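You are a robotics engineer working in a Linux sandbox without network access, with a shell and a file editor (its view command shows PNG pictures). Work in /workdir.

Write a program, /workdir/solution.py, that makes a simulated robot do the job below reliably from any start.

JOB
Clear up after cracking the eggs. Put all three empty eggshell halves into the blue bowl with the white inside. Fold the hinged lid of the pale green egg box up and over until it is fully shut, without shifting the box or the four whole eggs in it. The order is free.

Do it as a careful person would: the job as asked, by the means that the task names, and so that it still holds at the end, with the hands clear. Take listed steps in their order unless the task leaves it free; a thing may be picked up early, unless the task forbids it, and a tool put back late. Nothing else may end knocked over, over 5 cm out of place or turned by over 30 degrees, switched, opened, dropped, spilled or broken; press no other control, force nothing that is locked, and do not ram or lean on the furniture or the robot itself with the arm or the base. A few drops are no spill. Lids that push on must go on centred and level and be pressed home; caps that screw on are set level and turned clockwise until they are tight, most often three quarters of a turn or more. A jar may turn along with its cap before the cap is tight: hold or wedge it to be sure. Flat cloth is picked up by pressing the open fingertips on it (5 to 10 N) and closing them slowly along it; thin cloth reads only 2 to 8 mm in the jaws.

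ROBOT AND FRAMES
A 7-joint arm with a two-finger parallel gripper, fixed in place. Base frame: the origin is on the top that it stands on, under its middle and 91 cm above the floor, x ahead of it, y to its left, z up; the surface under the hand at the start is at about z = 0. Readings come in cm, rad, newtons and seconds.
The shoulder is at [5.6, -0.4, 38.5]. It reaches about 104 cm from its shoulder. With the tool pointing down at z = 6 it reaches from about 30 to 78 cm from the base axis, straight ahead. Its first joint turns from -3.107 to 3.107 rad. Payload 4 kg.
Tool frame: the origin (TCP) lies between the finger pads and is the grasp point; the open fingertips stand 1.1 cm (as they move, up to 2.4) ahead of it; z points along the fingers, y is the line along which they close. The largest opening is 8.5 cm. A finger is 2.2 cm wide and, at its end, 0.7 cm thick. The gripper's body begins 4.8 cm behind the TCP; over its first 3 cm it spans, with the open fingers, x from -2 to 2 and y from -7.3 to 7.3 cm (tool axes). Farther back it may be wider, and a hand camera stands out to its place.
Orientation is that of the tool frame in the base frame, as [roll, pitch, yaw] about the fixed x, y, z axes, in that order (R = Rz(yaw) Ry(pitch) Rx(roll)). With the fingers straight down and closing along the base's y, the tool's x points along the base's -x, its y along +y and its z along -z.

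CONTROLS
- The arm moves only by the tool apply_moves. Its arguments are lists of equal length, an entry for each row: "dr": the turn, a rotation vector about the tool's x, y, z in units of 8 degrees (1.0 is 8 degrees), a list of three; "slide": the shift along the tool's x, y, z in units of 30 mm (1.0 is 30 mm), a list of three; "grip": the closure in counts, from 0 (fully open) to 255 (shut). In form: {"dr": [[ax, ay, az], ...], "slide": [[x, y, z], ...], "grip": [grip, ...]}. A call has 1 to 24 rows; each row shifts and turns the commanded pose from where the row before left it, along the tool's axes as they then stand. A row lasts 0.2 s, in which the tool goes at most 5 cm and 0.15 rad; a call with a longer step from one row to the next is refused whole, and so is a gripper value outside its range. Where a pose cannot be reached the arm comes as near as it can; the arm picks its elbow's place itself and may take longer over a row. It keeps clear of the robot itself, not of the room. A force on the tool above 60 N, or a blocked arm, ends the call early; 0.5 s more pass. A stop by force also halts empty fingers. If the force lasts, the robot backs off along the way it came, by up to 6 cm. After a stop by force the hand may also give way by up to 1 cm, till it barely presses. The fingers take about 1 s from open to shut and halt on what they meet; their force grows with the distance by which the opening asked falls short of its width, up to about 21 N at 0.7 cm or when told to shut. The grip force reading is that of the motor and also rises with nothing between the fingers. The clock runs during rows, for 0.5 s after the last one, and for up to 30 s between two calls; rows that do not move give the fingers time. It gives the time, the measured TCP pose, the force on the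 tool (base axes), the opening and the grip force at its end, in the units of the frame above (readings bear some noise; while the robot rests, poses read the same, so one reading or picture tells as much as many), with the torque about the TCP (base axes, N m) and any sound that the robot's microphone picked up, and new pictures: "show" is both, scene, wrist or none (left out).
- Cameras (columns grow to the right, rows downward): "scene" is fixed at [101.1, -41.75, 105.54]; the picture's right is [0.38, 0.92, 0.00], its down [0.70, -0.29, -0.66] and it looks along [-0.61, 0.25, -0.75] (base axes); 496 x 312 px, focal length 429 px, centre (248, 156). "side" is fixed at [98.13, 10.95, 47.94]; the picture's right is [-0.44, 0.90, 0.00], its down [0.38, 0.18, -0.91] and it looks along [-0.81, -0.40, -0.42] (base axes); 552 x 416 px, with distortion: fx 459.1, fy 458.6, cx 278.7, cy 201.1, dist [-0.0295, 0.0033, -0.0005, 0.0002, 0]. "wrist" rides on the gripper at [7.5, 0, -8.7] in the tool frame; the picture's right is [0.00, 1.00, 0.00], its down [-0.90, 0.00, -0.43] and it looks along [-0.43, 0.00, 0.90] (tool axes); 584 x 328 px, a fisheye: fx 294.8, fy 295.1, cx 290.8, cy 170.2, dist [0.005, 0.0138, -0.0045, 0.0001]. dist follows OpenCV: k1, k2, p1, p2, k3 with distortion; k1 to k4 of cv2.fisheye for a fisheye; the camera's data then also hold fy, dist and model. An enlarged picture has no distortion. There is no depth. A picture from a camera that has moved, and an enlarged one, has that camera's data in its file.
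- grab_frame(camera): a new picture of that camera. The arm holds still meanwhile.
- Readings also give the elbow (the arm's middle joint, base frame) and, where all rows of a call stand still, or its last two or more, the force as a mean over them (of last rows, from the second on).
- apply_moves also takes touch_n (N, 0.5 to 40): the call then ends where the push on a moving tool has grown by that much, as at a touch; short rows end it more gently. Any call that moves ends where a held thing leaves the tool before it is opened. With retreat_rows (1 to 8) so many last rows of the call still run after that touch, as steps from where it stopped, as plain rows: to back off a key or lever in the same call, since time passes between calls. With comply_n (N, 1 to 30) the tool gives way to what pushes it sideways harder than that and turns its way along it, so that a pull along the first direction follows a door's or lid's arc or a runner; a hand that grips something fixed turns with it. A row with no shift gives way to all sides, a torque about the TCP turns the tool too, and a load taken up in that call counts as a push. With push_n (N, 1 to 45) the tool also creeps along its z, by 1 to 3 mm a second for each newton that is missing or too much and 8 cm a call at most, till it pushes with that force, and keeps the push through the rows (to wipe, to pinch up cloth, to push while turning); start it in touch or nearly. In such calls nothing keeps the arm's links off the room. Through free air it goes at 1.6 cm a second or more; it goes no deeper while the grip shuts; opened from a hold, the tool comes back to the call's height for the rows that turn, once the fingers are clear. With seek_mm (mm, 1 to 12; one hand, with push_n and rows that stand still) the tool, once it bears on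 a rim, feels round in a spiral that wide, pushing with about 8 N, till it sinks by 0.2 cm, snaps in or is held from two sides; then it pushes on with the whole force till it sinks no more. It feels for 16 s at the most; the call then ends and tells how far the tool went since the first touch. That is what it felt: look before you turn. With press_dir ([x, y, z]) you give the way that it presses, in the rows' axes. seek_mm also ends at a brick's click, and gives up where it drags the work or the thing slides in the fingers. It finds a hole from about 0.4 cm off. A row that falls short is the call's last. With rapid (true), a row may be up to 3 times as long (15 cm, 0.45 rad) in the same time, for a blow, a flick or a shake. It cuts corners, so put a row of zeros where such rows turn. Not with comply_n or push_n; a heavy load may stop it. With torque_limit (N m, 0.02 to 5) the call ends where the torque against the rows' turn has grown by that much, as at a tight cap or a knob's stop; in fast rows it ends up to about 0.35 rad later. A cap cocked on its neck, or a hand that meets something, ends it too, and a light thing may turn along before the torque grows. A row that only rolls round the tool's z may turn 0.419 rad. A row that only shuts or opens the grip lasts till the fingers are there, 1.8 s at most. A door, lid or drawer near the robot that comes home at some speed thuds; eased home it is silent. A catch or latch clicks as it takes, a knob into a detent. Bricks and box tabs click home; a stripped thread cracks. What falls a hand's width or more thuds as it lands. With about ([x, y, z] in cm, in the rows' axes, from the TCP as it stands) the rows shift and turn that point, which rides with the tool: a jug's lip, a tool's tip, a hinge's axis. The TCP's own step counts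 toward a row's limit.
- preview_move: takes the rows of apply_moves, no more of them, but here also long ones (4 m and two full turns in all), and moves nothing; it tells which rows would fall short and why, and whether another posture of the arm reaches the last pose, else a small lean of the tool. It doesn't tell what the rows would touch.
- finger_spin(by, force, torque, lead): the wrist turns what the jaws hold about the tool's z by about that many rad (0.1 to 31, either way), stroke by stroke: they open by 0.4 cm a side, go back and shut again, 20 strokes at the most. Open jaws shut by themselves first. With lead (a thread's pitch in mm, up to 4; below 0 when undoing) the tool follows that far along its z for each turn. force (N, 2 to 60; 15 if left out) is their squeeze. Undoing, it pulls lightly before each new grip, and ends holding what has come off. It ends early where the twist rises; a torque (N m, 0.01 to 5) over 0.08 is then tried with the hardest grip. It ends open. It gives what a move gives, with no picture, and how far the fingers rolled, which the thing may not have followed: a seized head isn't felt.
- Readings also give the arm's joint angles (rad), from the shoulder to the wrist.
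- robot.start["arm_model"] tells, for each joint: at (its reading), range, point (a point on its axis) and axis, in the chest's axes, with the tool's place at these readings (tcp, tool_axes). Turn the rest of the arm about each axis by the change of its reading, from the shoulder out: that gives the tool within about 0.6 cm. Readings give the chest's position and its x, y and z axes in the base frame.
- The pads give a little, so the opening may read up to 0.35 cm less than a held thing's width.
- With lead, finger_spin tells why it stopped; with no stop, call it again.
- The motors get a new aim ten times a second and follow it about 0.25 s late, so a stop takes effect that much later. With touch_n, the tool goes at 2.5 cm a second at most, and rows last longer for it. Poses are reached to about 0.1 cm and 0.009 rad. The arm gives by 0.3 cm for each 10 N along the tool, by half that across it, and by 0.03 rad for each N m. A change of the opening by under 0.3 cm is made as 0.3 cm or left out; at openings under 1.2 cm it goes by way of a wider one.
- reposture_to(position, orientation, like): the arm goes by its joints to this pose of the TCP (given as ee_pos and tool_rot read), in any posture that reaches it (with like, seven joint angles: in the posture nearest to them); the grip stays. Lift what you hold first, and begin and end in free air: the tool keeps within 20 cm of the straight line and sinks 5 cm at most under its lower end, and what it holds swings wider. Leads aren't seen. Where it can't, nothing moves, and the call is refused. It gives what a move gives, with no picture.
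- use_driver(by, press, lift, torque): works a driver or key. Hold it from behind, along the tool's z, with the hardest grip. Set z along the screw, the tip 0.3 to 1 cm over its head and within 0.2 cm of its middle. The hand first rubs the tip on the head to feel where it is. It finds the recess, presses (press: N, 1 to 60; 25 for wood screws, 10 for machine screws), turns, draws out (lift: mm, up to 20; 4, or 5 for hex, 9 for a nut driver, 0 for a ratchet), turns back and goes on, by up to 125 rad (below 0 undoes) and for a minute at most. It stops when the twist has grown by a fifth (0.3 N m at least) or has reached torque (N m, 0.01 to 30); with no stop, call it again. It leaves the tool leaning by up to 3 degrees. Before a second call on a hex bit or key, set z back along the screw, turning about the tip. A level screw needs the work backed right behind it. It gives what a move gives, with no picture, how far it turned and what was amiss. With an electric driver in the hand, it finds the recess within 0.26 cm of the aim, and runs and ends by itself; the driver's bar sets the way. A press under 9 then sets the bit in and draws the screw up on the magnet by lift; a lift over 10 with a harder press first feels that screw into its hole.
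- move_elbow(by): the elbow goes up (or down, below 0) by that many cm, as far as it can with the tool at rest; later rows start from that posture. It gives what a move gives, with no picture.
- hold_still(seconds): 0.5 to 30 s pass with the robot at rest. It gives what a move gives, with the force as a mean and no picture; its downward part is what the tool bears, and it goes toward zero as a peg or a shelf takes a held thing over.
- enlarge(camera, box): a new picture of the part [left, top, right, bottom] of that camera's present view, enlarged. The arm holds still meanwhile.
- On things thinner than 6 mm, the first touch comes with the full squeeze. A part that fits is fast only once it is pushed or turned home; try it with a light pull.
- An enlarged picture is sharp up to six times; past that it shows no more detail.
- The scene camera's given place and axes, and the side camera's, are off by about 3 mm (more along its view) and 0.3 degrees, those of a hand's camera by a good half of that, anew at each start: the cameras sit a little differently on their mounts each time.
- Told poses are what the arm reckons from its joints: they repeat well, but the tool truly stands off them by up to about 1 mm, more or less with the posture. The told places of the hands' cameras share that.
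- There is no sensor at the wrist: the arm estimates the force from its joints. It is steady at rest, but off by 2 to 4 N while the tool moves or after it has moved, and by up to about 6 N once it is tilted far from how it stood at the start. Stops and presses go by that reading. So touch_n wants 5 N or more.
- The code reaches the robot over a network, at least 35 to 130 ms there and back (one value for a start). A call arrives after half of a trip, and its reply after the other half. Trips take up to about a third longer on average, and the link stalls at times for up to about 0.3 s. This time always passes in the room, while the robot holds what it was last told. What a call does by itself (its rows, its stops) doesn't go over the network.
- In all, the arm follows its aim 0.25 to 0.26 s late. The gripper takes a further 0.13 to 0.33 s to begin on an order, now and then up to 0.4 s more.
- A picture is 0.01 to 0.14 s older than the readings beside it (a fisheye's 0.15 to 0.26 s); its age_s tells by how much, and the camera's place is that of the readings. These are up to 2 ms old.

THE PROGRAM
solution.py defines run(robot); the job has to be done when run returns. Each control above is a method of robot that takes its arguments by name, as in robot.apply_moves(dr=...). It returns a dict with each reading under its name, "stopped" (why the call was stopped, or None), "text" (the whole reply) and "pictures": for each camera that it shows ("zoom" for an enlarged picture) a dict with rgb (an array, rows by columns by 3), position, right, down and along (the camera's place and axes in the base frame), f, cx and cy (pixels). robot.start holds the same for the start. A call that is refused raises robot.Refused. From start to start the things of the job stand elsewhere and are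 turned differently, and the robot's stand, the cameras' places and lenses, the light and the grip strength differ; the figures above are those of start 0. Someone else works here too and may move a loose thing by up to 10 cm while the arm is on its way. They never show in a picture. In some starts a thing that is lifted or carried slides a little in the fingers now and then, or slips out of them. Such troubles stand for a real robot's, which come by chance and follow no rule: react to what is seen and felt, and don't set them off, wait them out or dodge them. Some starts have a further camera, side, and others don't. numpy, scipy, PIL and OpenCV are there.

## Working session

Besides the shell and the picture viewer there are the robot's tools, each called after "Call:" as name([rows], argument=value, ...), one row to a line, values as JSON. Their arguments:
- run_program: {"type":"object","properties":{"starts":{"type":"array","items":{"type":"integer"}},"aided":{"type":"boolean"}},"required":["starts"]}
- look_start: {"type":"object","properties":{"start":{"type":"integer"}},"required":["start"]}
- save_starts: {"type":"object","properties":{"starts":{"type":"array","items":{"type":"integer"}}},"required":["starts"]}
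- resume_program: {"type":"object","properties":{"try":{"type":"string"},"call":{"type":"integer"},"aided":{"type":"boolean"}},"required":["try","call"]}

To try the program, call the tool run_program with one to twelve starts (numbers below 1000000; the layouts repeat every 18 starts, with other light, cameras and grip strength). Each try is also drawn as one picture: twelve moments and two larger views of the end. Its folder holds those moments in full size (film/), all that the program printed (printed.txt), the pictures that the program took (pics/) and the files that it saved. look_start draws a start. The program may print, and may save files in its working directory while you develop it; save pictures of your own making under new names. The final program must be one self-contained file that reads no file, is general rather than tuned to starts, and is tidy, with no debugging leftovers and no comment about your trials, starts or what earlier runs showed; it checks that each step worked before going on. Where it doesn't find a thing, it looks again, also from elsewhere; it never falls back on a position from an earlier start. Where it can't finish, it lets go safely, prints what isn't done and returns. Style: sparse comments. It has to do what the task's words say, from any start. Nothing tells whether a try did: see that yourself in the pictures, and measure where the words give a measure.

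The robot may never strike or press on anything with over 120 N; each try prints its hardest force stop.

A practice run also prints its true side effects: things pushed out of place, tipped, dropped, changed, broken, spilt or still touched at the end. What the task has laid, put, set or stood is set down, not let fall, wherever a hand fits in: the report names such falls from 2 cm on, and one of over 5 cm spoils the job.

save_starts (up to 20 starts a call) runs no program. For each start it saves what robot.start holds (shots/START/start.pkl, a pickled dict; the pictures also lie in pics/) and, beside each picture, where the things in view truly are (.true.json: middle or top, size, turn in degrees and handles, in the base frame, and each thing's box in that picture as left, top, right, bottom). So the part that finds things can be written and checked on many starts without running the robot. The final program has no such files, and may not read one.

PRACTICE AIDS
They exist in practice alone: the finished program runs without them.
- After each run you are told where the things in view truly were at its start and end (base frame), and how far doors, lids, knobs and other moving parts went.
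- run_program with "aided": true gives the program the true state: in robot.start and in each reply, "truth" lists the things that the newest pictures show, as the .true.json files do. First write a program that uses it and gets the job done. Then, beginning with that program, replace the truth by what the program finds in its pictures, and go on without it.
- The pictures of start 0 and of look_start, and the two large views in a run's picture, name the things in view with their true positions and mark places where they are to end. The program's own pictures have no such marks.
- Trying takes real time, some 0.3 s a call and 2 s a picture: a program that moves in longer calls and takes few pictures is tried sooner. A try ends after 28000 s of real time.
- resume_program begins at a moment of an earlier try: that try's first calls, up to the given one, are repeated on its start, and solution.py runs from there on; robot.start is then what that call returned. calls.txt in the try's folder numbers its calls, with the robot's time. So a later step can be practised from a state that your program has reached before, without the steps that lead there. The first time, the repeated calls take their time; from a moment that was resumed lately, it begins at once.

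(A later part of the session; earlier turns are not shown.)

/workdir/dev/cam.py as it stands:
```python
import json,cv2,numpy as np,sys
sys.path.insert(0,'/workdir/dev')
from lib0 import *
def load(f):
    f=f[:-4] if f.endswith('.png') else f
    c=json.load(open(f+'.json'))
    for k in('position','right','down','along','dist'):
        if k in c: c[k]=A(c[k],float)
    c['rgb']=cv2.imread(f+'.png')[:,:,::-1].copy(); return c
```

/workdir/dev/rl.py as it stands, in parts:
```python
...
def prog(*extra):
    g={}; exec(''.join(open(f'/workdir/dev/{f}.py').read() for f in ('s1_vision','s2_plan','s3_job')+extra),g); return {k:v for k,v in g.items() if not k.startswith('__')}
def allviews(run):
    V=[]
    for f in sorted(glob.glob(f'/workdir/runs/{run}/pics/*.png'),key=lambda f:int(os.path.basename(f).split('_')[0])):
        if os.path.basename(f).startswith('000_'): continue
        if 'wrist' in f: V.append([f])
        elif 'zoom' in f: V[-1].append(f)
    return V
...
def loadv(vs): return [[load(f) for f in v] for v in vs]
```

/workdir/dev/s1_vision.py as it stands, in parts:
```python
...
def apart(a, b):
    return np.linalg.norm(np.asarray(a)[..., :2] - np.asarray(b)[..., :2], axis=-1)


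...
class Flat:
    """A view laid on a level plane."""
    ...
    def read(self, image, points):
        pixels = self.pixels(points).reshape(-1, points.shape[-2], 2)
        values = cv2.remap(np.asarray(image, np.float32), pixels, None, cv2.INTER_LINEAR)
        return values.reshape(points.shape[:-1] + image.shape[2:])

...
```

Call:
run_program(starts=[7201,9000,9009,9010,9012,9015])

```text
start 7201: the program ran to its end; ended at 451 s after 381 calls; force stops 0; side effects: none; picture: runs/027_start7201/film.png
truly, at the start (base frame, cm): egg shell middle [46.3, -9.3, 3.7], turned 160.0 degrees; egg bowl middle [22.0, -32.0, 3.4], turned 180.0 degrees; egg shell middle [20.9, -16.3, 1.3], turned -81.0 degrees; egg shell middle [23.0, -8.4, 1.4], turned -8.0 degrees; egg box lid middle [39.8, -29.0, 4.1], turned to 150.0 degrees (shut 0.0, open 150.0); egg middle [53.5, -29.0, 3.2], turned -155.0 degrees; egg middle [48.5, -29.0, 3.1], turned -95.0 degrees; egg box middle [51.0, -29.0, 1.7], turned 90.0 degrees; egg middle [53.4, -34.1, 3.1], turned 85.0 degrees; egg middle [48.5, -34.1, 3.2], turned 144.0 degrees; cutting board middle [51.5, -1.2, 1.1], turned 178.0 degrees; waffle iron plug middle [76.5, -19.7, 6.2], turned 180.0 degrees; dishcloth middle [49.8, 5.1, 2.8], its own corners [[57.8, 12.1, 2.5], [42.8, 12.8, 2.5], [42.4, 12.2, 3.1], [57.5, 11.9, 3.1]], 53% lying open; waffle iron lid middle [55.0, 16.5, 19.5], turned to 122.0 degrees (shut 0.0, open 122.0); dial middle [52.0, -47.0, 4.8], turned to 0.0 degrees (shut 0.0, open 355.0); waffle iron cord middle [69.3, 2.4, 0.5]
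truly, at the end (base frame, cm): egg shell middle [21.3, -29.9, 2.3], turned 63.0 degrees; egg bowl middle [22.0, -32.1, 3.4], turned 179.0 degrees; egg shell middle [20.7, -34.2, 2.1], turned 14.0 degrees; egg shell middle [24.1, -32.5, 2.2], turned -160.0 degrees; egg box lid middle [51.0, -29.0, 5.9], turned to -0.0 degrees (shut 0.0, open 150.0); waffle iron lid middle [55.0, 16.5, 19.5], turned to 122.0 degrees (shut 0.0, open 122.0); dishcloth middle [49.8, 5.1, 2.8], its own corners [[57.8, 12.1, 2.5], [42.8, 12.8, 2.5], [42.4, 12.2, 3.1], [57.5, 11.9, 3.1]], 53% lying open; paper towel middle [32.9, 18.3, 0.0], its own corners [[38.5, 33.2, 0.0], [23.7, 31.2, 0.0], [27.3, 3.5, 0.0], [42.2, 5.5, 0.0]], 100% lying open; batter ladle middle [20.3, 18.5, 3.0], turned -90.0 degrees; cutting board middle [51.5, -1.2, 1.1], turned 178.0 degrees
truly, parts that move: egg box lid turns from 0 (shut) to 150 (open) degrees: 150 at the start, -0 to 150 on the way, -0 at the end; waffle iron lid turns from 0 (shut) to 122 (open) degrees: 122 at the start, 122 to 122 on the way, 122 at the end; dial turns from 0 (shut) to 355 (open) degrees: 0 at the start, 0 to 0 on the way, 0 at the end; cane syrup bottle flip lid turns from 0 (shut) to 150 (open) degrees: -0 at the start, -0 to -0 on the way, -0 at the end
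The shells are in the bowl and the egg box is shut.

start 9000: the program ran to its end; ended at 549 s after 482 calls; force stops 0; side effects: none; picture: runs/027_start9000/film.png
truly, at the start (base frame, cm): egg shell middle [53.5, -3.0, 3.7], turned 89.0 degrees; egg bowl middle [21.1, -23.4, 3.4], turned 89.0 degrees; egg shell middle [17.5, -12.2, 1.3], turned 98.0 degrees; egg shell middle [34.7, -11.6, 1.4], turned -18.0 degrees; egg box lid middle [39.8, -24.0, 4.1], turned to 150.0 degrees (shut 0.0, open 150.0); cane syrup bottle flip lid middle [20.4, -42.0, 17.1], turned to -0.0 degrees (shut 0.0, open 150.0); measuring jug middle [34.0, -45.0, 7.3], turned 20.0 degrees; egg middle [48.5, -29.1, 3.2], turned 144.0 degrees; egg middle [48.5, -24.0, 3.1], turned -95.0 degrees; cane syrup bottle middle [20.5, -42.0, 8.3], turned -100.0 degrees; egg middle [53.4, -29.1, 3.1], turned 85.0 degrees; egg middle [53.5, -24.0, 3.2], turned -155.0 degrees; egg box middle [51.0, -24.0, 1.7], turned 90.0 degrees; dial middle [52.0, -42.0, 4.8], turned to 0.0 degrees (shut 0.0, open 355.0); kitchen timer middle [52.0, -42.0, 1.7], turned -150.0 degrees; kitchen roll middle [24.0, -59.0, 11.5], turned 180.0 degrees
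truly, at the end (base frame, cm): egg shell middle [19.6, -22.8, 2.4], turned 2.0 degrees; egg bowl middle [21.1, -23.4, 3.4], turned 89.0 degrees; egg shell middle [23.4, -23.3, 2.1], turned 28.0 degrees; egg shell middle [23.4, -23.4, 3.7], turned -165.0 degrees; egg box lid middle [51.0, -24.0, 5.9], turned to -0.0 degrees (shut 0.0, open 150.0); cane syrup bottle flip lid middle [20.4, -42.0, 17.1], turned to -0.0 degrees (shut 0.0, open 150.0); cane syrup bottle middle [20.5, -42.0, 8.3], turned -100.0 degrees; kitchen roll middle [24.0, -59.0, 11.5], turned 180.0 degrees; measuring jug middle [34.0, -45.0, 7.3], turned 20.0 degrees
truly, parts that move: egg box lid turns from 0 (shut) to 150 (open) degrees: 150 at the start, -0 to 150 on the way, -0 at the end; cane syrup bottle flip lid turns from 0 (shut) to 150 (open) degrees: -0 at the start, -0 to -0 on the way, -0 at the end; dial turns from 0 (shut) to 355 (open) degrees: 0 at the start, 0 to 0 on the way, 0 at the end; waffle iron lid turns from 0 (shut) to 122 (open) degrees: 122 at the start, 122 to 122 on the way, 122 at the end
The shells are in the bowl and the egg box is shut.

start 9009: the program ran to its end; ended at 458 s after 383 calls; force stops 0; side effects: none; picture: runs/027_start9009/film.png
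truly, at the start (base frame, cm): egg shell middle [48.9, -7.7, 3.7], turned -43.0 degrees; egg bowl middle [13.1, -23.6, 3.4], turned 115.0 degrees; egg shell middle [29.7, -17.4, 1.3], turned -82.0 degrees; egg shell middle [26.4, -24.6, 1.4], turned -2.0 degrees; egg box lid middle [34.8, -29.0, 4.1], turned to 150.0 degrees (shut 0.0, open 150.0); cane syrup bottle flip lid middle [15.4, -47.0, 17.1], turned to -0.0 degrees (shut 0.0, open 150.0); cane syrup bottle middle [15.5, -47.0, 8.3], turned -100.0 degrees; measuring jug middle [29.0, -50.0, 7.3], turned 20.0 degrees; kitchen roll middle [19.0, -64.0, 11.5], turned 180.0 degrees; egg middle [43.5, -34.1, 3.2], turned 144.0 degrees; dial middle [47.0, -47.0, 4.8], turned to 0.0 degrees (shut 0.0, open 355.0); egg middle [43.5, -29.0, 3.1], turned -95.0 degrees; lid middle [44.0, -65.0, 9.5], turned -170.0 degrees; kitchen timer middle [47.0, -47.0, 1.7], turned -150.0 degrees; egg middle [48.4, -34.1, 3.1], turned 85.0 degrees; egg box middle [46.0, -29.0, 1.7], turned 90.0 degrees
truly, at the end (base frame, cm): egg shell middle [12.2, -21.6, 2.3], turned -85.0 degrees; egg bowl middle [13.0, -23.6, 3.4], turned 114.0 degrees; egg shell middle [15.1, -24.5, 2.1], turned 109.0 degrees; egg shell middle [11.2, -25.3, 2.2], turned 80.0 degrees; egg box lid middle [46.0, -29.0, 5.9], turned to -0.0 degrees (shut 0.0, open 150.0); waffle iron lid middle [50.0, 16.5, 19.5], turned to 122.0 degrees (shut 0.0, open 122.0); dishcloth middle [44.8, 5.1, 2.8], its own corners [[52.8, 12.1, 2.5], [37.8, 12.8, 2.5], [37.4, 12.2, 3.1], [52.5, 11.9, 3.1]], 53% lying open; paper towel middle [27.9, 18.3, 0.0], its own corners [[33.5, 33.2, 0.0], [18.7, 31.2, 0.0], [22.3, 3.5, 0.0], [37.2, 5.5, 0.0]], 100% lying open;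 cutting board middle [46.5, -1.2, 1.1], turned 178.0 degrees; batter ladle middle [15.3, 18.5, 3.0], turned -90.0 degrees; waffle iron middle [50.0, 39.5, 4.7], turned 180.0 degrees
truly, parts that move: egg box lid turns from 0 (shut) to 150 (open) degrees: 150 at the start, -0 to 150 on the way, -0 at the end; cane syrup bottle flip lid turns from 0 (shut) to 150 (open) degrees: -0 at the start, -0 to -0 on the way, -0 at the end; dial turns from 0 (shut) to 355 (open) degrees: 0 at the start, 0 to 0 on the way, 0 at the end; waffle iron lid turns from 0 (shut) to 122 (open) degrees: 122 at the start, 122 to 122 on the way, 122 at the end
The shells are in the bowl and the egg box is shut.

start 9010: the program ran to its end; ended at 464 s after 381 calls; force stops 0; side effects: none; picture: runs/027_start9010/film.png
truly, at the start (base frame, cm): egg shell middle [44.4, -5.4, 3.7], turned -100.0 degrees; egg bowl middle [22.0, -32.0, 3.4], turned 180.0 degrees; egg shell middle [16.0, 0.8, 1.3], turned -136.0 degrees; egg shell middle [24.2, -17.7, 1.4], turned 132.0 degrees; egg box lid middle [39.8, -29.0, 4.1], turned to 150.0 degrees (shut 0.0, open 150.0); egg middle [48.5, -29.0, 3.1], turned -95.0 degrees; egg middle [48.5, -34.1, 3.2], turned 144.0 degrees; egg middle [53.5, -29.0, 3.2], turned -155.0 degrees; egg middle [53.4, -34.1, 3.1], turned 85.0 degrees; egg box middle [51.0, -29.0, 1.7], turned 90.0 degrees; dial middle [52.0, -47.0, 4.8], turned to 0.0 degrees (shut 0.0, open 355.0); cane syrup bottle flip lid middle [20.4, -47.0, 17.1], turned to -0.0 degrees (shut 0.0, open 150.0); measuring jug middle [34.0, -50.0, 7.3], turned 20.0 degrees; kitchen timer middle [52.0, -47.0, 1.7], turned -150.0 degrees; cane syrup bottle middle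 [20.5, -47.0, 8.3], turned -100.0 degrees; waffle iron plug middle [76.5, -19.7, 6.2], turned 180.0 degrees
truly, at the end (base frame, cm): egg shell middle [20.9, -29.9, 2.3], turned -152.0 degrees; egg bowl middle [22.0, -32.1, 3.4], turned 180.0 degrees; egg shell middle [23.8, -32.4, 2.1], turned 59.0 degrees; egg shell middle [20.2, -33.9, 2.3], turned 150.0 degrees; egg box lid middle [51.0, -29.1, 5.9], turned to -0.0 degrees (shut 0.0, open 150.0); waffle iron lid middle [55.0, 16.5, 19.5], turned to 122.0 degrees (shut 0.0, open 122.0); dishcloth middle [49.8, 5.1, 2.8], its own corners [[57.8, 12.1, 2.5], [42.8, 12.8, 2.5], [42.4, 12.2, 3.1], [57.5, 11.9, 3.1]], 53% lying open; paper towel middle [32.9, 18.3, 0.0], its own corners [[38.5, 33.2, 0.0], [23.7, 31.2, 0.0], [27.3, 3.5, 0.0], [42.2, 5.5, 0.0]], 100% lying open; batter ladle middle [20.3, 18.5, 3.0], turned -90.0 degrees; cutting board middle [51.5, -1.2, 1.1], turned 178.0 degrees
truly, parts that move: egg box lid turns from 0 (shut) to 150 (open) degrees: 150 at the start, -0 to 150 on the way, -0 at the end; dial turns from 0 (shut) to 355 (open) degrees: 0 at the start, 0 to 0 on the way, 0 at the end; cane syrup bottle flip lid turns from 0 (shut) to 150 (open) degrees: -0 at the start, -0 to -0 on the way, -0 at the end; waffle iron lid turns from 0 (shut) to 122 (open) degrees: 122 at the start, 122 to 122 on the way, 122 at the end
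The shells are in the bowl and the egg box is shut.

start 9012: the program ran to its end; ended at 452 s after 383 calls; force stops 0; side effects: none; picture: runs/027_start9012/film.png
truly, at the start (base frame, cm): egg shell middle [46.6, -5.4, 3.7], turned 139.0 degrees; egg bowl middle [15.3, -21.5, 3.4], turned -11.0 degrees; egg shell middle [26.4, 5.1, 1.3], turned -100.0 degrees; egg shell middle [34.3, 4.2, 1.4], turned 76.0 degrees; egg box lid middle [39.9, -24.0, 4.1], turned to 150.0 degrees (shut 0.0, open 150.0); waffle iron lid middle [55.0, 21.5, 19.5], turned to 122.0 degrees (shut 0.0, open 122.0); egg middle [48.5, -24.0, 3.1], turned -95.0 degrees; egg middle [53.5, -24.0, 3.2], turned -155.0 degrees; cutting board middle [51.5, 3.8, 1.1], turned 178.0 degrees; dishcloth middle [49.8, 10.1, 2.8], its own corners [[57.8, 17.1, 2.5], [42.8, 17.8, 2.5], [42.4, 17.2, 3.1], [57.5, 16.9, 3.1]], 53% lying open; egg box middle [51.0, -24.0, 1.7], turned 90.0 degrees; egg middle [48.5, -29.1, 3.2], turned 144.0 degrees; egg middle [53.5, -29.0, 3.1], turned 85.0 degrees; waffle iron plug middle [76.5, -14.7, 6.2], turned -180.0 degrees
truly, at the end (base frame, cm): egg shell middle [14.4, -19.2, 2.3], turned 97.0 degrees; egg bowl middle [15.3, -21.6, 3.4], turned -10.0 degrees; egg shell middle [14.0, -23.4, 2.1], turned -53.0 degrees; egg shell middle [18.0, -21.9, 2.3], turned -41.0 degrees; egg box lid middle [51.0, -24.0, 5.9], turned to -0.0 degrees (shut 0.0, open 150.0); waffle iron lid middle [55.0, 21.5, 19.5], turned to 122.0 degrees (shut 0.0, open 122.0); dishcloth middle [49.8, 10.1, 2.8], its own corners [[57.8, 17.1, 2.5], [42.8, 17.8, 2.5], [42.4, 17.2, 3.1], [57.5, 16.9, 3.1]], 53% lying open; paper towel middle [32.9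, 23.3, 0.0], its own corners [[38.5, 38.2, 0.0], [23.6, 36.2, 0.0], [27.3, 8.5, 0.0], [42.2, 10.5, 0.0]], 100% lying open; cutting board middle [51.5, 3.8, 1.1], turned 178.0 degrees; batter ladle middle [20.3, 23.5, 3.0], turned -90.0 degrees
truly, parts that move: egg box lid turns from 0 (shut) to 150 (open) degrees: 150 at the start, -0 to 150 on the way, -0 at the end; waffle iron lid turns from 0 (shut) to 122 (open) degrees: 122 at the start, 122 to 122 on the way, 122 at the end; cane syrup bottle flip lid turns from 0 (shut) to 150 (open) degrees: -0 at the start, -0 to -0 on the way, -0 at the end; dial turns from 0 (shut) to 355 (open) degrees: 0 at the start, 0 to 0 on the way, 0 at the end
The shells are in the bowl and the egg box is shut.

start 9015: the program ran to its end; ended at 587 s after 538 calls; force stops 0; side effects: none; picture: runs/027_start9015/film.png
truly, at the start (base frame, cm): egg shell middle [48.3, -8.8, 3.7], turned 93.0 degrees; egg bowl middle [17.0, -32.0, 3.4], turned 180.0 degrees; egg shell middle [13.7, -10.9, 1.3], turned 109.0 degrees; egg shell middle [30.2, -18.4, 1.4], turned 138.0 degrees; egg box lid middle [34.8, -29.0, 4.1], turned to 150.0 degrees (shut 0.0, open 150.0); cane syrup bottle flip lid middle [15.4, -47.0, 17.1], turned to -0.0 degrees (shut 0.0, open 150.0); kitchen roll middle [19.0, -64.0, 11.5], turned 180.0 degrees; cane syrup bottle middle [15.5, -47.0, 8.3], turned -100.0 degrees; measuring jug middle [29.0, -50.0, 7.3], turned 20.0 degrees; lid middle [44.0, -65.0, 9.5], turned -170.0 degrees; dial middle [47.0, -47.0, 4.8], turned to 0.0 degrees (shut 0.0, open 355.0); baking powder tin middle [44.0, -65.0, 5.0], turned -170.0 degrees; kitchen timer middle [47.0, -47.0, 1.7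], turned -150.0 degrees; egg middle [43.5, -34.1, 3.2], turned 144.0 degrees; egg middle [43.5, -29.0, 3.1], turned -95.0 degrees; egg middle [48.4, -34.1, 3.1], turned 85.0 degrees
truly, at the end (base frame, cm): egg shell middle [15.8, -31.6, 2.4], turned -8.0 degrees; egg bowl middle [17.0, -32.0, 3.4], turned -180.0 degrees; egg shell middle [15.8, -34.2, 2.2], turned -157.0 degrees; egg shell middle [19.5, -32.7, 2.3], turned 18.0 degrees; egg box lid middle [46.0, -29.0, 5.9], turned to -0.0 degrees (shut 0.0, open 150.0); cane syrup bottle flip lid middle [15.4, -47.0, 17.1], turned to -0.0 degrees (shut 0.0, open 150.0); cane syrup bottle middle [15.5, -47.0, 8.3], turned -100.0 degrees
truly, parts that move: egg box lid turns from 0 (shut) to 150 (open) degrees: 150 at the start, -0 to 150 on the way, -0 at the end; cane syrup bottle flip lid turns from 0 (shut) to 150 (open) degrees: -0 at the start, -0 to -0 on the way, -0 at the end; dial turns from 0 (shut) to 355 (open) degrees: 0 at the start, 0 to 0 on the way, 0 at the end; waffle iron lid turns from 0 (shut) to 122 (open) degrees: 122 at the start, 122 to 122 on the way, 122 at the end
The shells are in the bowl and the egg box is shut.
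```

```bash
cd /workdir; cat dev/lg.sh; dev/lg.sh 027_start9000 230 | tail -70
```

```text
#!/bin/sh
# compact log: lg.sh run [width]
grep -vE "PIC$|^  T |= (mount_error|fit_box|lid_gap|find_bowl)" /workdir/runs/$1/log.txt | sed -E 's/ q \[[^]]*\]//; s/ +/ /g' | grep -vE "repos.* (3[6-9]|4[0-9])\.[0-9]+\] F.*\| $|= inspect|R\[.*R\[| w 8\.[45].*\| $" | cut -c1-${2:-170}
176 repos 0 t 219.5 [54.81, -3.08, 22.94] F [-0.4, 0.9, 1.6] w 6.23 0.1 | 
177 apply 3 t 220.7 [54.77, -3.09, 14.62] F [-0.4, 1.3, 1.4] w 6.23 0.0 | 
 = find_shells [R[53.67 -3. 5.25]0.90]
181 apply 1 t 222.6 [54.46, -3.06, 12.09] F [-0.5, 2.2, 0.8] w 6.23 0.2 | 
182 apply 17 6 t 226.5 [53.85, -3.05, 5.66] F [-0.6, 1.6, 1.6] w 6.23 0.1 | 
183 apply 1 t 227.9 [53.85, -3.05, 5.66] F [-0.5, 1.6, 2.0] w 3.92 18.3 | 
184 apply 6 t 229.8 [54.64, -3.12, 23.07] F [-0.5, 2.3, 0.3] w 3.92 18.3 | 
 = plan_set_down P[ 19.9 -21.57 4.18]z[-0.11 0.17 -0.98]
185 repos 0 t 233.1 [20.9, -23.12, 23.01] F [1.2, 0.2, 0.7] w 3.89 17.6 | 
189 apply 4 t 235.6 [20.76, -22.75, 11.02] F [-2.0, 1.6, 1.0] w 3.89 17.5 | 
190 apply 18 6 t 239.8 [20.02, -21.55, 4.12] F [-0.3, 0.2, 2.2] w 3.89 17.8 | 
191 apply 1 t 241.0 [20.01, -21.53, 4.13] F [-0.9, 0.4, 1.5] w 4.81 0.0 | 
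192 apply 6 t 242.7 [20.89, -23.02, 23.05] F [-0.9, 1.1, -1.2] w 4.81 0.0 | 
 = find_posts [[[ 20.65 -42.07 17.6 ] [3.70 2.40]] [[ 32.84 -45.79 14.5 ] [4.50 6.60]]]
 = SCENE S box B[ 45.92 -23.94 0.4 0. ] bowl [ 21.21 -23.54 6.7 ] loose [[ 17.66 -12.37 2.54] [ 34.82 -11.64 2.8 ]] binned [[ 20.95 -23.47 2.36]]
 = plan_grasp P[ 17.85 -12.58 2.89]z[-0.21 0.22 -0.95]
244 apply 1 t 292.8 [28.97, -24.4, 38.44] F [-0.9, 2.0, 0.9] w 6.21 0.1 | 
245 repos 0 t 295.1 [19.77, -14.61, 22.97] F [-1.1, -0.4, 0.8] w 6.21 0.0 | 
246 apply 3 t 296.2 [19.75, -14.54, 11.47] F [-0.1, 1.3, 0.6] w 6.21 0.1 | 
 = find_shells [R[ 17.63 -12.31 2.54]0.52]
250 apply 1 t 298.1 [19.23, -13.95, 9.17] F [0.9, 1.1, 1.0] w 6.21 0.0 | 
251 apply 17 6 t 302.1 [17.84, -12.52, 2.8] F [-0.9, 1.4, 0.1] w 6.21 0.1 | 
252 apply 1 t 303.4 [17.84, -12.51, 2.8] F [-1.0, 1.3, 0.4] w 3.92 18.0 | 
253 apply 6 t 305.2 [19.64, -14.6, 23.06] F [1.1, 0.7, -0.5] w 3.92 18.0 | 
 = plan_set_down P[ 23.6 -22.53 4.2 ]z[-0. 0. -1.]
254 repos 0 t 309.8 [23.66, -22.53, 22.99] F [-1.3, 1.7, 0.7] w 3.92 18.2 | 
258 apply 4 t 312.3 [23.43, -22.66, 11.22] F [-1.9, 0.4, 2.2] w 3.92 18.3 | 
259 apply 18 6 t 316.4 [23.42, -22.7, 4.2] F [-0.2, 3.1, 2.9] w 3.92 17.8 | 
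260 apply 1 t 317.6 [23.41, -22.68, 4.21] F [-0.9, 3.5, 3.0] w 4.81 0.1 | 
261 apply 6 t 319.5 [23.41, -22.63, 23.06] F [-2.1, 1.8, 0.3] w 4.81 0.0 | 
 = find_posts [[[ 20.65 -42.04 17.6 ] [3.70 2.40]] [[ 32.84 -45.79 14.5 ] [4.50 6.60]]]
 = SCENE S box B[ 45.92 -23.94 0.4 0. ] bowl [ 21.17 -23.6 6.7 ] loose [[ 34.82 -11.64 2.8 ]] binned [[ 23.49 -23.35 3.4 ] [ 19.7 -23.46 2.61]]
 = plan_grasp P[ 34.82 -11.64 3.2 ]z[-0. -0. -1.]
313 apply 1 t 373.0 [37.17, -12.57, 38.39] F [-0.2, 1.7, 0.5] w 6.21 0.1 | 
314 repos 0 t 374.8 [34.82, -11.59, 22.99] F [-0.5, 0.7, 1.7] w 6.21 0.0 | 
315 apply 3 t 375.9 [34.74, -11.68, 12.2] F [0.6, 2.1, 1.8] w 6.21 0.0 | 
 = find_shells [R[ 34.77 -11.61 2.8 ]0.82]
319 apply 1 t 377.9 [34.8, -11.58, 9.65] F [0.1, 1.6, 1.5] w 6.21 0.0 | 
320 apply 17 6 t 381.8 [34.82, -11.58, 3.21] F [0.7, 0.2, 2.1] w 6.21 0.0 | 
321 apply 1 t 383.3 [34.77, -11.57, 3.22] F [0.7, 0.0, 2.3] w 3.97 20.4 | 
322 apply 6 t 385.1 [34.64, -11.57, 23.01] F [-0.8, 1.3, 0.0] w 3.97 20.3 | 
 = plan_set_down P[ 20.05 -26.03 4.19]z[-0.08 0.12 -0.99]
323 repos 0 t 392.4 [20.7, -27.03, 22.99] F [0.8, 0.4, 0.9] w 3.97 20.6 | 
327 apply 4 t 394.9 [20.58, -26.63, 11.13] F [-1.1, 1.8, 0.6] w 3.97 20.8 | 
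328 apply 18 6 t 398.4 [20.15, -26.12, 6.22] F [-0.6, 1.3, 3.0] w 3.97 20.6 | stopped in row 15: the force on the tool changed by as much as was asked; the commanded pose now lies on the row's line, as far along as the tool got ["
329 apply 1 t 399.1 [20.22, -26.16, 6.83] F [-0.4, 1.0, 0.6] w 3.97 19.8 | 
330 apply 7 6 t 400.4 [20.13, -26.15, 6.22] F [-0.7, 1.2, 1.9] w 3.97 20.3 | stopped in row 3: the force on the tool changed by as much as was asked; the commanded pose now lies on the row's line, as far along as the tool got ["st
331 apply 5 t 402.1 [20.89, -27.18, 23.1] F [-0.1, 2.2, 0.3] w 3.92 19.1 | 
 = plan_set_down P[ 19.88 -21.59 4.18]z[-0.11 0.17 -0.98]
332 repos 0 t 409.2 [20.86, -23.12, 22.96] F [0.0, 1.2, -0.3] w 3.92 18.9 | 
336 apply 4 t 411.8 [20.75, -22.86, 10.98] F [-0.6, 1.4, 1.6] w 3.89 18.9 | 
337 apply 18 6 t 415.1 [20.22, -22.11, 6.72] F [-0.3, 0.3, 3.0] w 3.89 18.7 | stopped in row 14: the force on the tool changed by as much as was asked; the commanded pose now lies on the row's line, as far along as the tool got ["
338 apply 1 t 415.8 [20.3, -22.15, 7.34] F [-0.3, 0.4, -0.3] w 3.89 19.1 | 
339 apply 9 6 t 417.0 [20.24, -22.12, 6.76] F [-0.5, 0.3, 0.3] w 3.89 19.7 | stopped in row 3: the force on the tool changed by as much as was asked; the commanded pose now lies on the row's line, as far along as the tool got ["st
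340 apply 5 t 418.7 [21.27, -23.65, 23.07] F [-0.4, 0.3, -1.3] w 3.89 18.9 | 
 = plan_set_down P[ 23.81 -23.54 4.2 ]z[-0.04 0.06 -1. ]
341 repos 0 t 425.9 [24.11, -24.05, 22.96] F [-1.0, 0.8, 0.5] w 3.89 19.2 | 
345 apply 4 t 428.4 [24.0, -24.01, 11.14] F [0.3, 1.4, 1.3] w 3.89 19.4 | 
346 apply 18 6 t 432.3 [23.73, -23.64, 5.64] F [-1.0, -0.2, 1.6] w 3.89 18.9 | stopped in row 16: the force on the tool changed by as much as was asked; the commanded pose now lies on the row's line, as far along as the tool got [
347 apply 1 t 433.0 [23.82, -23.71, 6.16] F [-1.4, 0.0, -1.5] w 3.89 19.0 | 
348 apply 5 6 t 434.2 [23.8, -23.63, 5.63] F [-1.2, 0.2, 2.2] w 3.89 19.2 | stopped in row 3: the force on the tool changed by as much as was asked; the commanded pose now lies on the row's line, as far along as the tool got ["sto
349 apply 1 t 435.0 [23.78, -23.64, 5.94] F [-0.8, 0.2, -0.5] w 3.89 19.1 | 
350 apply 1 t 436.1 [23.79, -23.64, 5.93] F [-0.8, 0.2, -0.3] w 4.76 0.1 | 
351 apply 6 t 438.0 [24.14, -24.26, 23.03] F [-0.2, 1.2, -0.2] w 4.76 0.2 | 
 = find_posts [[[ 20.65 -42.07 17.6 ] [3.70 2.40]] [[ 32.86 -45.77 14.5 ] [4.50 6.60]]]
 = find_shells []
 = find_shells []
 = find_shells []
 = find_shells []
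 = SCENE S box B[ 45.92 -23.94 0.4 0.5 ] bowl [ 21.17 -23.59 6.7 ] loose [] binned [[ 23.38 -23.24 4.4 ] [ 19.7 -23.37 2.34]]
```

```bash
cd /workdir; dev/lg.sh 027_start9015 230 | tail -60
```

```text
190 apply 1 t 205.8 [13.96, -11.17, 3.08] F [2.5, -1.3, 4.2] w 3.95 20.9 | 
191 apply 6 t 207.6 [17.2, -13.34, 23.04] F [2.6, -2.0, 0.5] w 3.91 19.7 | 
 = plan_set_down P[ 16.08 -34.37 4.2 ]z[ 0. -0. -1.]
192 repos 0 t 214.7 [16.05, -34.34, 23.0] F [2.3, 0.7, 0.8] w 3.84 18.7 | 
196 apply 4 t 217.6 [16.13, -34.4, 11.14] F [1.6, 0.7, -0.1] w 3.84 17.9 | 
197 apply 18 6 t 221.8 [16.11, -34.37, 4.16] F [1.1, 0.6, 0.8] w 3.8 18.2 | 
198 apply 1 t 222.9 [16.11, -34.34, 4.18] F [1.3, 1.1, 1.3] w 4.85 0.1 | 
199 apply 6 t 224.8 [16.12, -34.27, 22.99] F [1.6, -0.8, 0.5] w 4.85 0.1 | 
 = find_posts [[[ 15.47 -46.82 17.6 ] [3.70 2.40]] [[ 27.54 -50.53 14.5 ] [4.50 6.60]]]
 = find_shells [R[ 69.33 -17.6 0.31]0.36]
 = find_shells []
 = find_shells [R[15.99 7.96 -0.15]0.39]
 = find_shells []
 = SCENE S box B[ 40.75 -28.95 -0.2 150. ] bowl [ 17. -31.97 6.7 ] loose [[ 30.29 -18.32 2.9 ]] binned [[ 16.37 -34.64 2.65]]
 = plan_lid None
 = plan_grasp P[ 30.29 -18.32 3.3 ]z[-0. -0. -1.]
330 apply 1 t 338.0 [32.77, -20.19, 38.39] F [-0.2, -0.5, 0.4] w 6.23 0.0 | 
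331 repos 0 t 340.3 [30.24, -18.33, 22.96] F [0.7, 0.2, 0.2] w 6.23 0.0 | 
332 apply 3 t 341.4 [30.38, -18.37, 12.31] F [1.6, -0.4, -0.2] w 6.23 0.0 | 
 = find_shells [R[ 30.3 -18.27 2.9 ]0.85]
336 apply 1 t 343.3 [30.3, -18.26, 9.72] F [0.6, 0.0, 1.1] w 6.23 0.1 | 
337 apply 17 6 t 347.3 [30.33, -18.29, 3.33] F [0.5, 0.8, 1.2] w 6.23 0.1 | 
338 apply 1 t 349.4 [30.33, -18.29, 3.33] F [0.5, 0.8, 1.2] w 3.95 20.6 | 
339 apply 6 t 351.3 [30.23, -18.22, 23.03] F [1.4, -0.1, -0.2] w 3.95 20.8 | 
 = plan_set_down P[ 19.55 -32.47 4.2 ]z[ 0. 0. -1.]
340 repos 0 t 357.4 [19.57, -32.48, 23.03] F [3.1, 0.9, 1.9] w 3.91 20.6 | 
344 apply 4 t 359.9 [19.57, -32.42, 11.12] F [1.3, -0.5, 2.0] w 3.91 20.3 | 
345 apply 18 6 t 363.5 [19.59, -32.49, 6.32] F [2.0, -1.9, 2.1] w 3.91 20.1 | stopped in row 15: the force on the tool changed by as much as was asked; the commanded pose now lies on the row's line, as far along as the tool got ["
346 apply 1 t 364.3 [19.57, -32.46, 6.83] F [1.9, -1.1, 0.7] w 3.91 20.9 | 
347 apply 7 6 t 365.6 [19.71, -32.56, 6.23] F [3.0, -0.9, 2.0] w 3.91 20.7 | stopped in row 4: the force on the tool changed by as much as was asked; the commanded pose now lies on the row's line, as far along as the tool got ["st
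348 apply 5 t 367.3 [19.53, -32.5, 23.04] F [0.9, -0.5, -0.8] w 3.91 20.6 | 
 = plan_set_down P[ 14.47 -31.54 4.2 ]z[-0.02 0.07 -1. ]
349 repos 0 t 378.0 [14.71, -32.12, 22.98] F [1.6, -0.4, -0.1] w 3.91 20.3 | 
353 apply 4 t 380.5 [14.55, -31.93, 11.22] F [1.2, -0.8, 0.5] w 3.91 20.4 | 
354 apply 18 6 t 383.6 [14.46, -31.66, 7.08] F [1.4, -1.2, 2.4] w 3.91 19.6 | stopped in row 12: the force on the tool changed by as much as was asked; the commanded pose now lies on the row's line, as far along as the tool got ["
355 apply 1 t 384.3 [14.53, -31.71, 7.7] F [1.8, -0.4, 0.7] w 3.91 20.1 | 
356 apply 9 6 t 385.6 [14.46, -31.68, 7.09] F [1.8, -1.8, 1.6] w 3.91 20.5 | stopped in row 4: the force on the tool changed by as much as was asked; the commanded pose now lies on the row's line, as far along as the tool got ["st
357 apply 5 t 387.3 [14.61, -32.28, 23.05] F [2.8, -1.0, -0.4] w 3.91 19.2 | 
 = plan_set_down P[ 19.55 -32.47 4.2 ]z[ 0. 0. -1.]
358 repos 0 t 398.3 [19.53, -32.43, 22.99] F [1.4, -0.8, 0.8] w 3.91 19.7 | 
362 apply 4 t 400.9 [19.58, -32.47, 11.12] F [-0.1, -0.6, 1.0] w 3.91 19.5 | 
363 apply 18 6 t 405.0 [19.58, -32.54, 4.37] F [-0.1, 0.1, 2.6] w 3.91 19.9 | 
364 apply 1 t 406.1 [19.57, -32.53, 4.38] F [0.3, 0.0, 2.0] w 4.81 0.0 | 
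365 apply 6 t 408.1 [19.55, -32.52, 23.02] F [1.5, 0.0, 1.0] w 4.81 0.1 | 
 = find_posts [[[ 15.47 -46.81 17.6 ] [3.70 2.40]] [[ 27.62 -50.53 14.5 ] [4.50 6.60]]]
 = find_shells []
 = find_shells []
 = find_shells [R[ 19.76 -33.7 2.6 ]0.38]
 = SCENE S box B[ 40.75 -28.95 -0.2 150. ] bowl [ 17. -31.97 6.7 ] loose [] binned [[ 19.66 -32.6 3.69] [ 15.44 -34.44 2.71]]
 = plan_lid 1
477 apply 1 t 505.7 [31.77, -21.47, 38.41] F [1.3, -0.6, -1.9] w 0.25 0.1 | 
478 repos 0 t 512.3 [31.15, -14.51, 22.99] F [2.2, -0.2, -0.4] w 0.25 0.1 | 
479 apply 4 t 513.9 [31.09, -14.59, 9.88] F [0.1, -0.5, -1.0] w 0.25 0.0 | 
483 apply 23 6 t 520.5 [31.12, -21.04, 3.71] F [1.7, 1.3, -1.1] w 0.25 0.1 | 
484 apply 24 12 t 526.5 [37.67, -21.9, 14.39] F [0.3, -0.3, -2.0] w 0.25 0.0 | 
485 apply 21 12 t 532.3 [48.43, -26.85, 11.18] F [1.4, -0.6, 0.2] w 0.25 0.2 | ['heard: click']
486 apply 15 6 t 535.2 [48.46, -26.86, 9.46] F [1.7, 0.8, -1.9] w 0.0 9.5 | stopped in row 12: the force on the tool changed by as much as was asked; the commanded pose now lies on the row's line, as far along as the tool got ["st
487 apply 7 t 537.3 [48.32, -26.98, 31.49] F [1.6, -1.0, -2.6] w 0.21 0.0 | 
 = find_posts [[[ 15.46 -46.8 17.6 ] [3.70 2.40]] [[ 27.54 -50.53 14.5 ] [4.50 6.60]]]
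 = SCENE S box B[ 40.78 -28.84 0.4 0. ] bowl [ 16.98 -31.96 6.7 ] loose [] binned [[ 19.63 -32.6 3.65] [ 15.47 -34.37 2.69]]
```

```bash
cd /workdir/dev; cat > t23.py <<'EOF'
from rl import *
globals().update(prog())
rows=[]
for run in sys.argv[1:]:
    c=np.array([float(x) for x in re.findall(r'bowl \[([^\]]*)\]',open(f'/workdir/runs/{run}/log.txt').read())[0].split()])
    V=allviews(run); W=[v for v in V if len(v)==4]; S=[W[i:i+8] for i in range(0,len(W),8)][-4:]
    r=[]
    for s in S:
        X=loadv(s); X.sort(key=lambda v:apart(v[0]['position'],c))
        f=Flat(X[1],c,7.5,0.05,2.6); r.append(np.clip((np.exp(f.colour)-8),0,255)[::-1,:,::-1])
    rows.append(np.hstack(r))
cv2.imwrite('v.png',np.vstack(rows).astype(np.uint8))
EOF
python t23.py 027_start9000 027_start9015 027_start9012; ./lg.sh 027_start9015 200 | head -32
```

```text
 = find_posts [[[ 15.47 -46.8 17.6 ] [3.70 2.40]] [[ 27.53 -50.52 14.5 ] [4.50 6.60]]]
 = find_shells [R[48.36 -8.76 5.26]0.93]
 = find_shells [R[ 13.74 -10.91 2.65]0.90]
 = find_shells [R[ 30.29 -18.32 2.9 ]0.83]
 = SCENE S box B[ 40.75 -28.95 0. 150. ] bowl [ 17.01 -31.92 6.7 ] loose [[48.36 -8.76 5.26] [ 13.74 -10.91 2.65] [ 30.29 -18.32 2.9 ]] binned []
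 = plan_lid None
 = plan_grasp P[48.36 -8.76 5.66]z[ 0. -0. -1.]
113 apply 1 t 119.7 [38.89, -6.8, 38.41] F [0.2, 1.3, -1.1] w 6.23 0.0 | 
114 repos 0 t 122.0 [48.37, -8.71, 22.96] F [1.0, -0.4, 1.3] w 6.23 0.0 | 
115 apply 3 t 123.2 [48.37, -8.8, 14.61] F [0.6, 0.4, 1.2] w 6.23 0.2 | 
 = find_shells [R[48.27 -8.74 5.26]0.92]
119 apply 1 t 125.1 [48.23, -8.68, 12.19] F [2.0, 0.3, 1.2] w 6.23 0.1 | 
120 apply 17 6 t 129.1 [48.26, -8.76, 5.77] F [1.6, -1.2, 1.0] w 6.23 0.1 | 
121 apply 1 t 130.6 [48.25, -8.76, 5.77] F [1.6, -1.2, 1.2] w 3.95 22.4 | 
122 apply 6 t 132.5 [48.28, -8.64, 23.06] F [0.5, 0.7, 0.4] w 3.88 20.5 | 
 = plan_set_down P[ 17.05 -29.32 4.2 ]z[-0. 0. -1.]
123 repos 0 t 136.0 [17.07, -29.29, 23.06] F [2.1, -0.3, 0.1] w 3.88 20.1 | 
127 apply 4 t 138.6 [16.99, -29.28, 11.13] F [1.4, -0.1, 1.6] w 3.88 20.5 | 
128 apply 18 6 t 142.8 [17.03, -29.29, 4.3] F [1.4, 0.1, 1.4] w 3.88 19.7 | 
129 apply 1 t 143.9 [17.04, -29.32, 4.33] F [1.6, 0.8, 1.4] w 4.85 0.2 | 
130 apply 6 t 145.8 [16.97, -29.26, 23.0] F [0.5, -1.6, -0.6] w 4.85 0.1 | 
 = find_posts [[[ 15.49 -46.82 17.6 ] [3.70 2.40]] [[ 27.54 -50.54 14.5 ] [4.50 6.60]]]
 = SCENE S box B[ 40.75 -28.95 0. 150. ] bowl [ 17.01 -31.94 6.7 ] loose [[ 13.74 -10.91 2.65] [ 30.29 -18.32 2.9 ]] binned [[ 16.88 -31.37 3. ]]
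 = plan_lid None
 = plan_grasp P[ 14.05 -11.14 2.96]z[-0.35 0.25 -0.9 ]
182 apply 1 t 194.8 [25.63, -27.21, 38.38] F [1.9, 0.3, -0.9] w 6.23 0.0 | 
183 repos 0 t 196.7 [17.17, -13.36, 22.97] F [2.8, -2.4, 1.6] w 6.23 0.0 | 
184 apply 3 t 197.9 [17.08, -13.32, 11.12] F [1.7, -2.5, 2.1] w 6.23 0.0 | 
 = find_shells [R[ 13.65 -10.93 2.65]0.75]
188 apply 1 t 199.9 [16.18, -12.68, 8.82] F [1.8, -0.9, 1.8] w 6.23 0.1 | 
189 apply 17 6 t 203.8 [13.96, -11.18, 3.05] F [1.3, 0.0, 2.6] w 6.23 0.1 | 
190 apply 1 t 205.8 [13.96, -11.17, 3.08] F [2.5, -1.3, 4.2] w 3.95 20.9 | 
```

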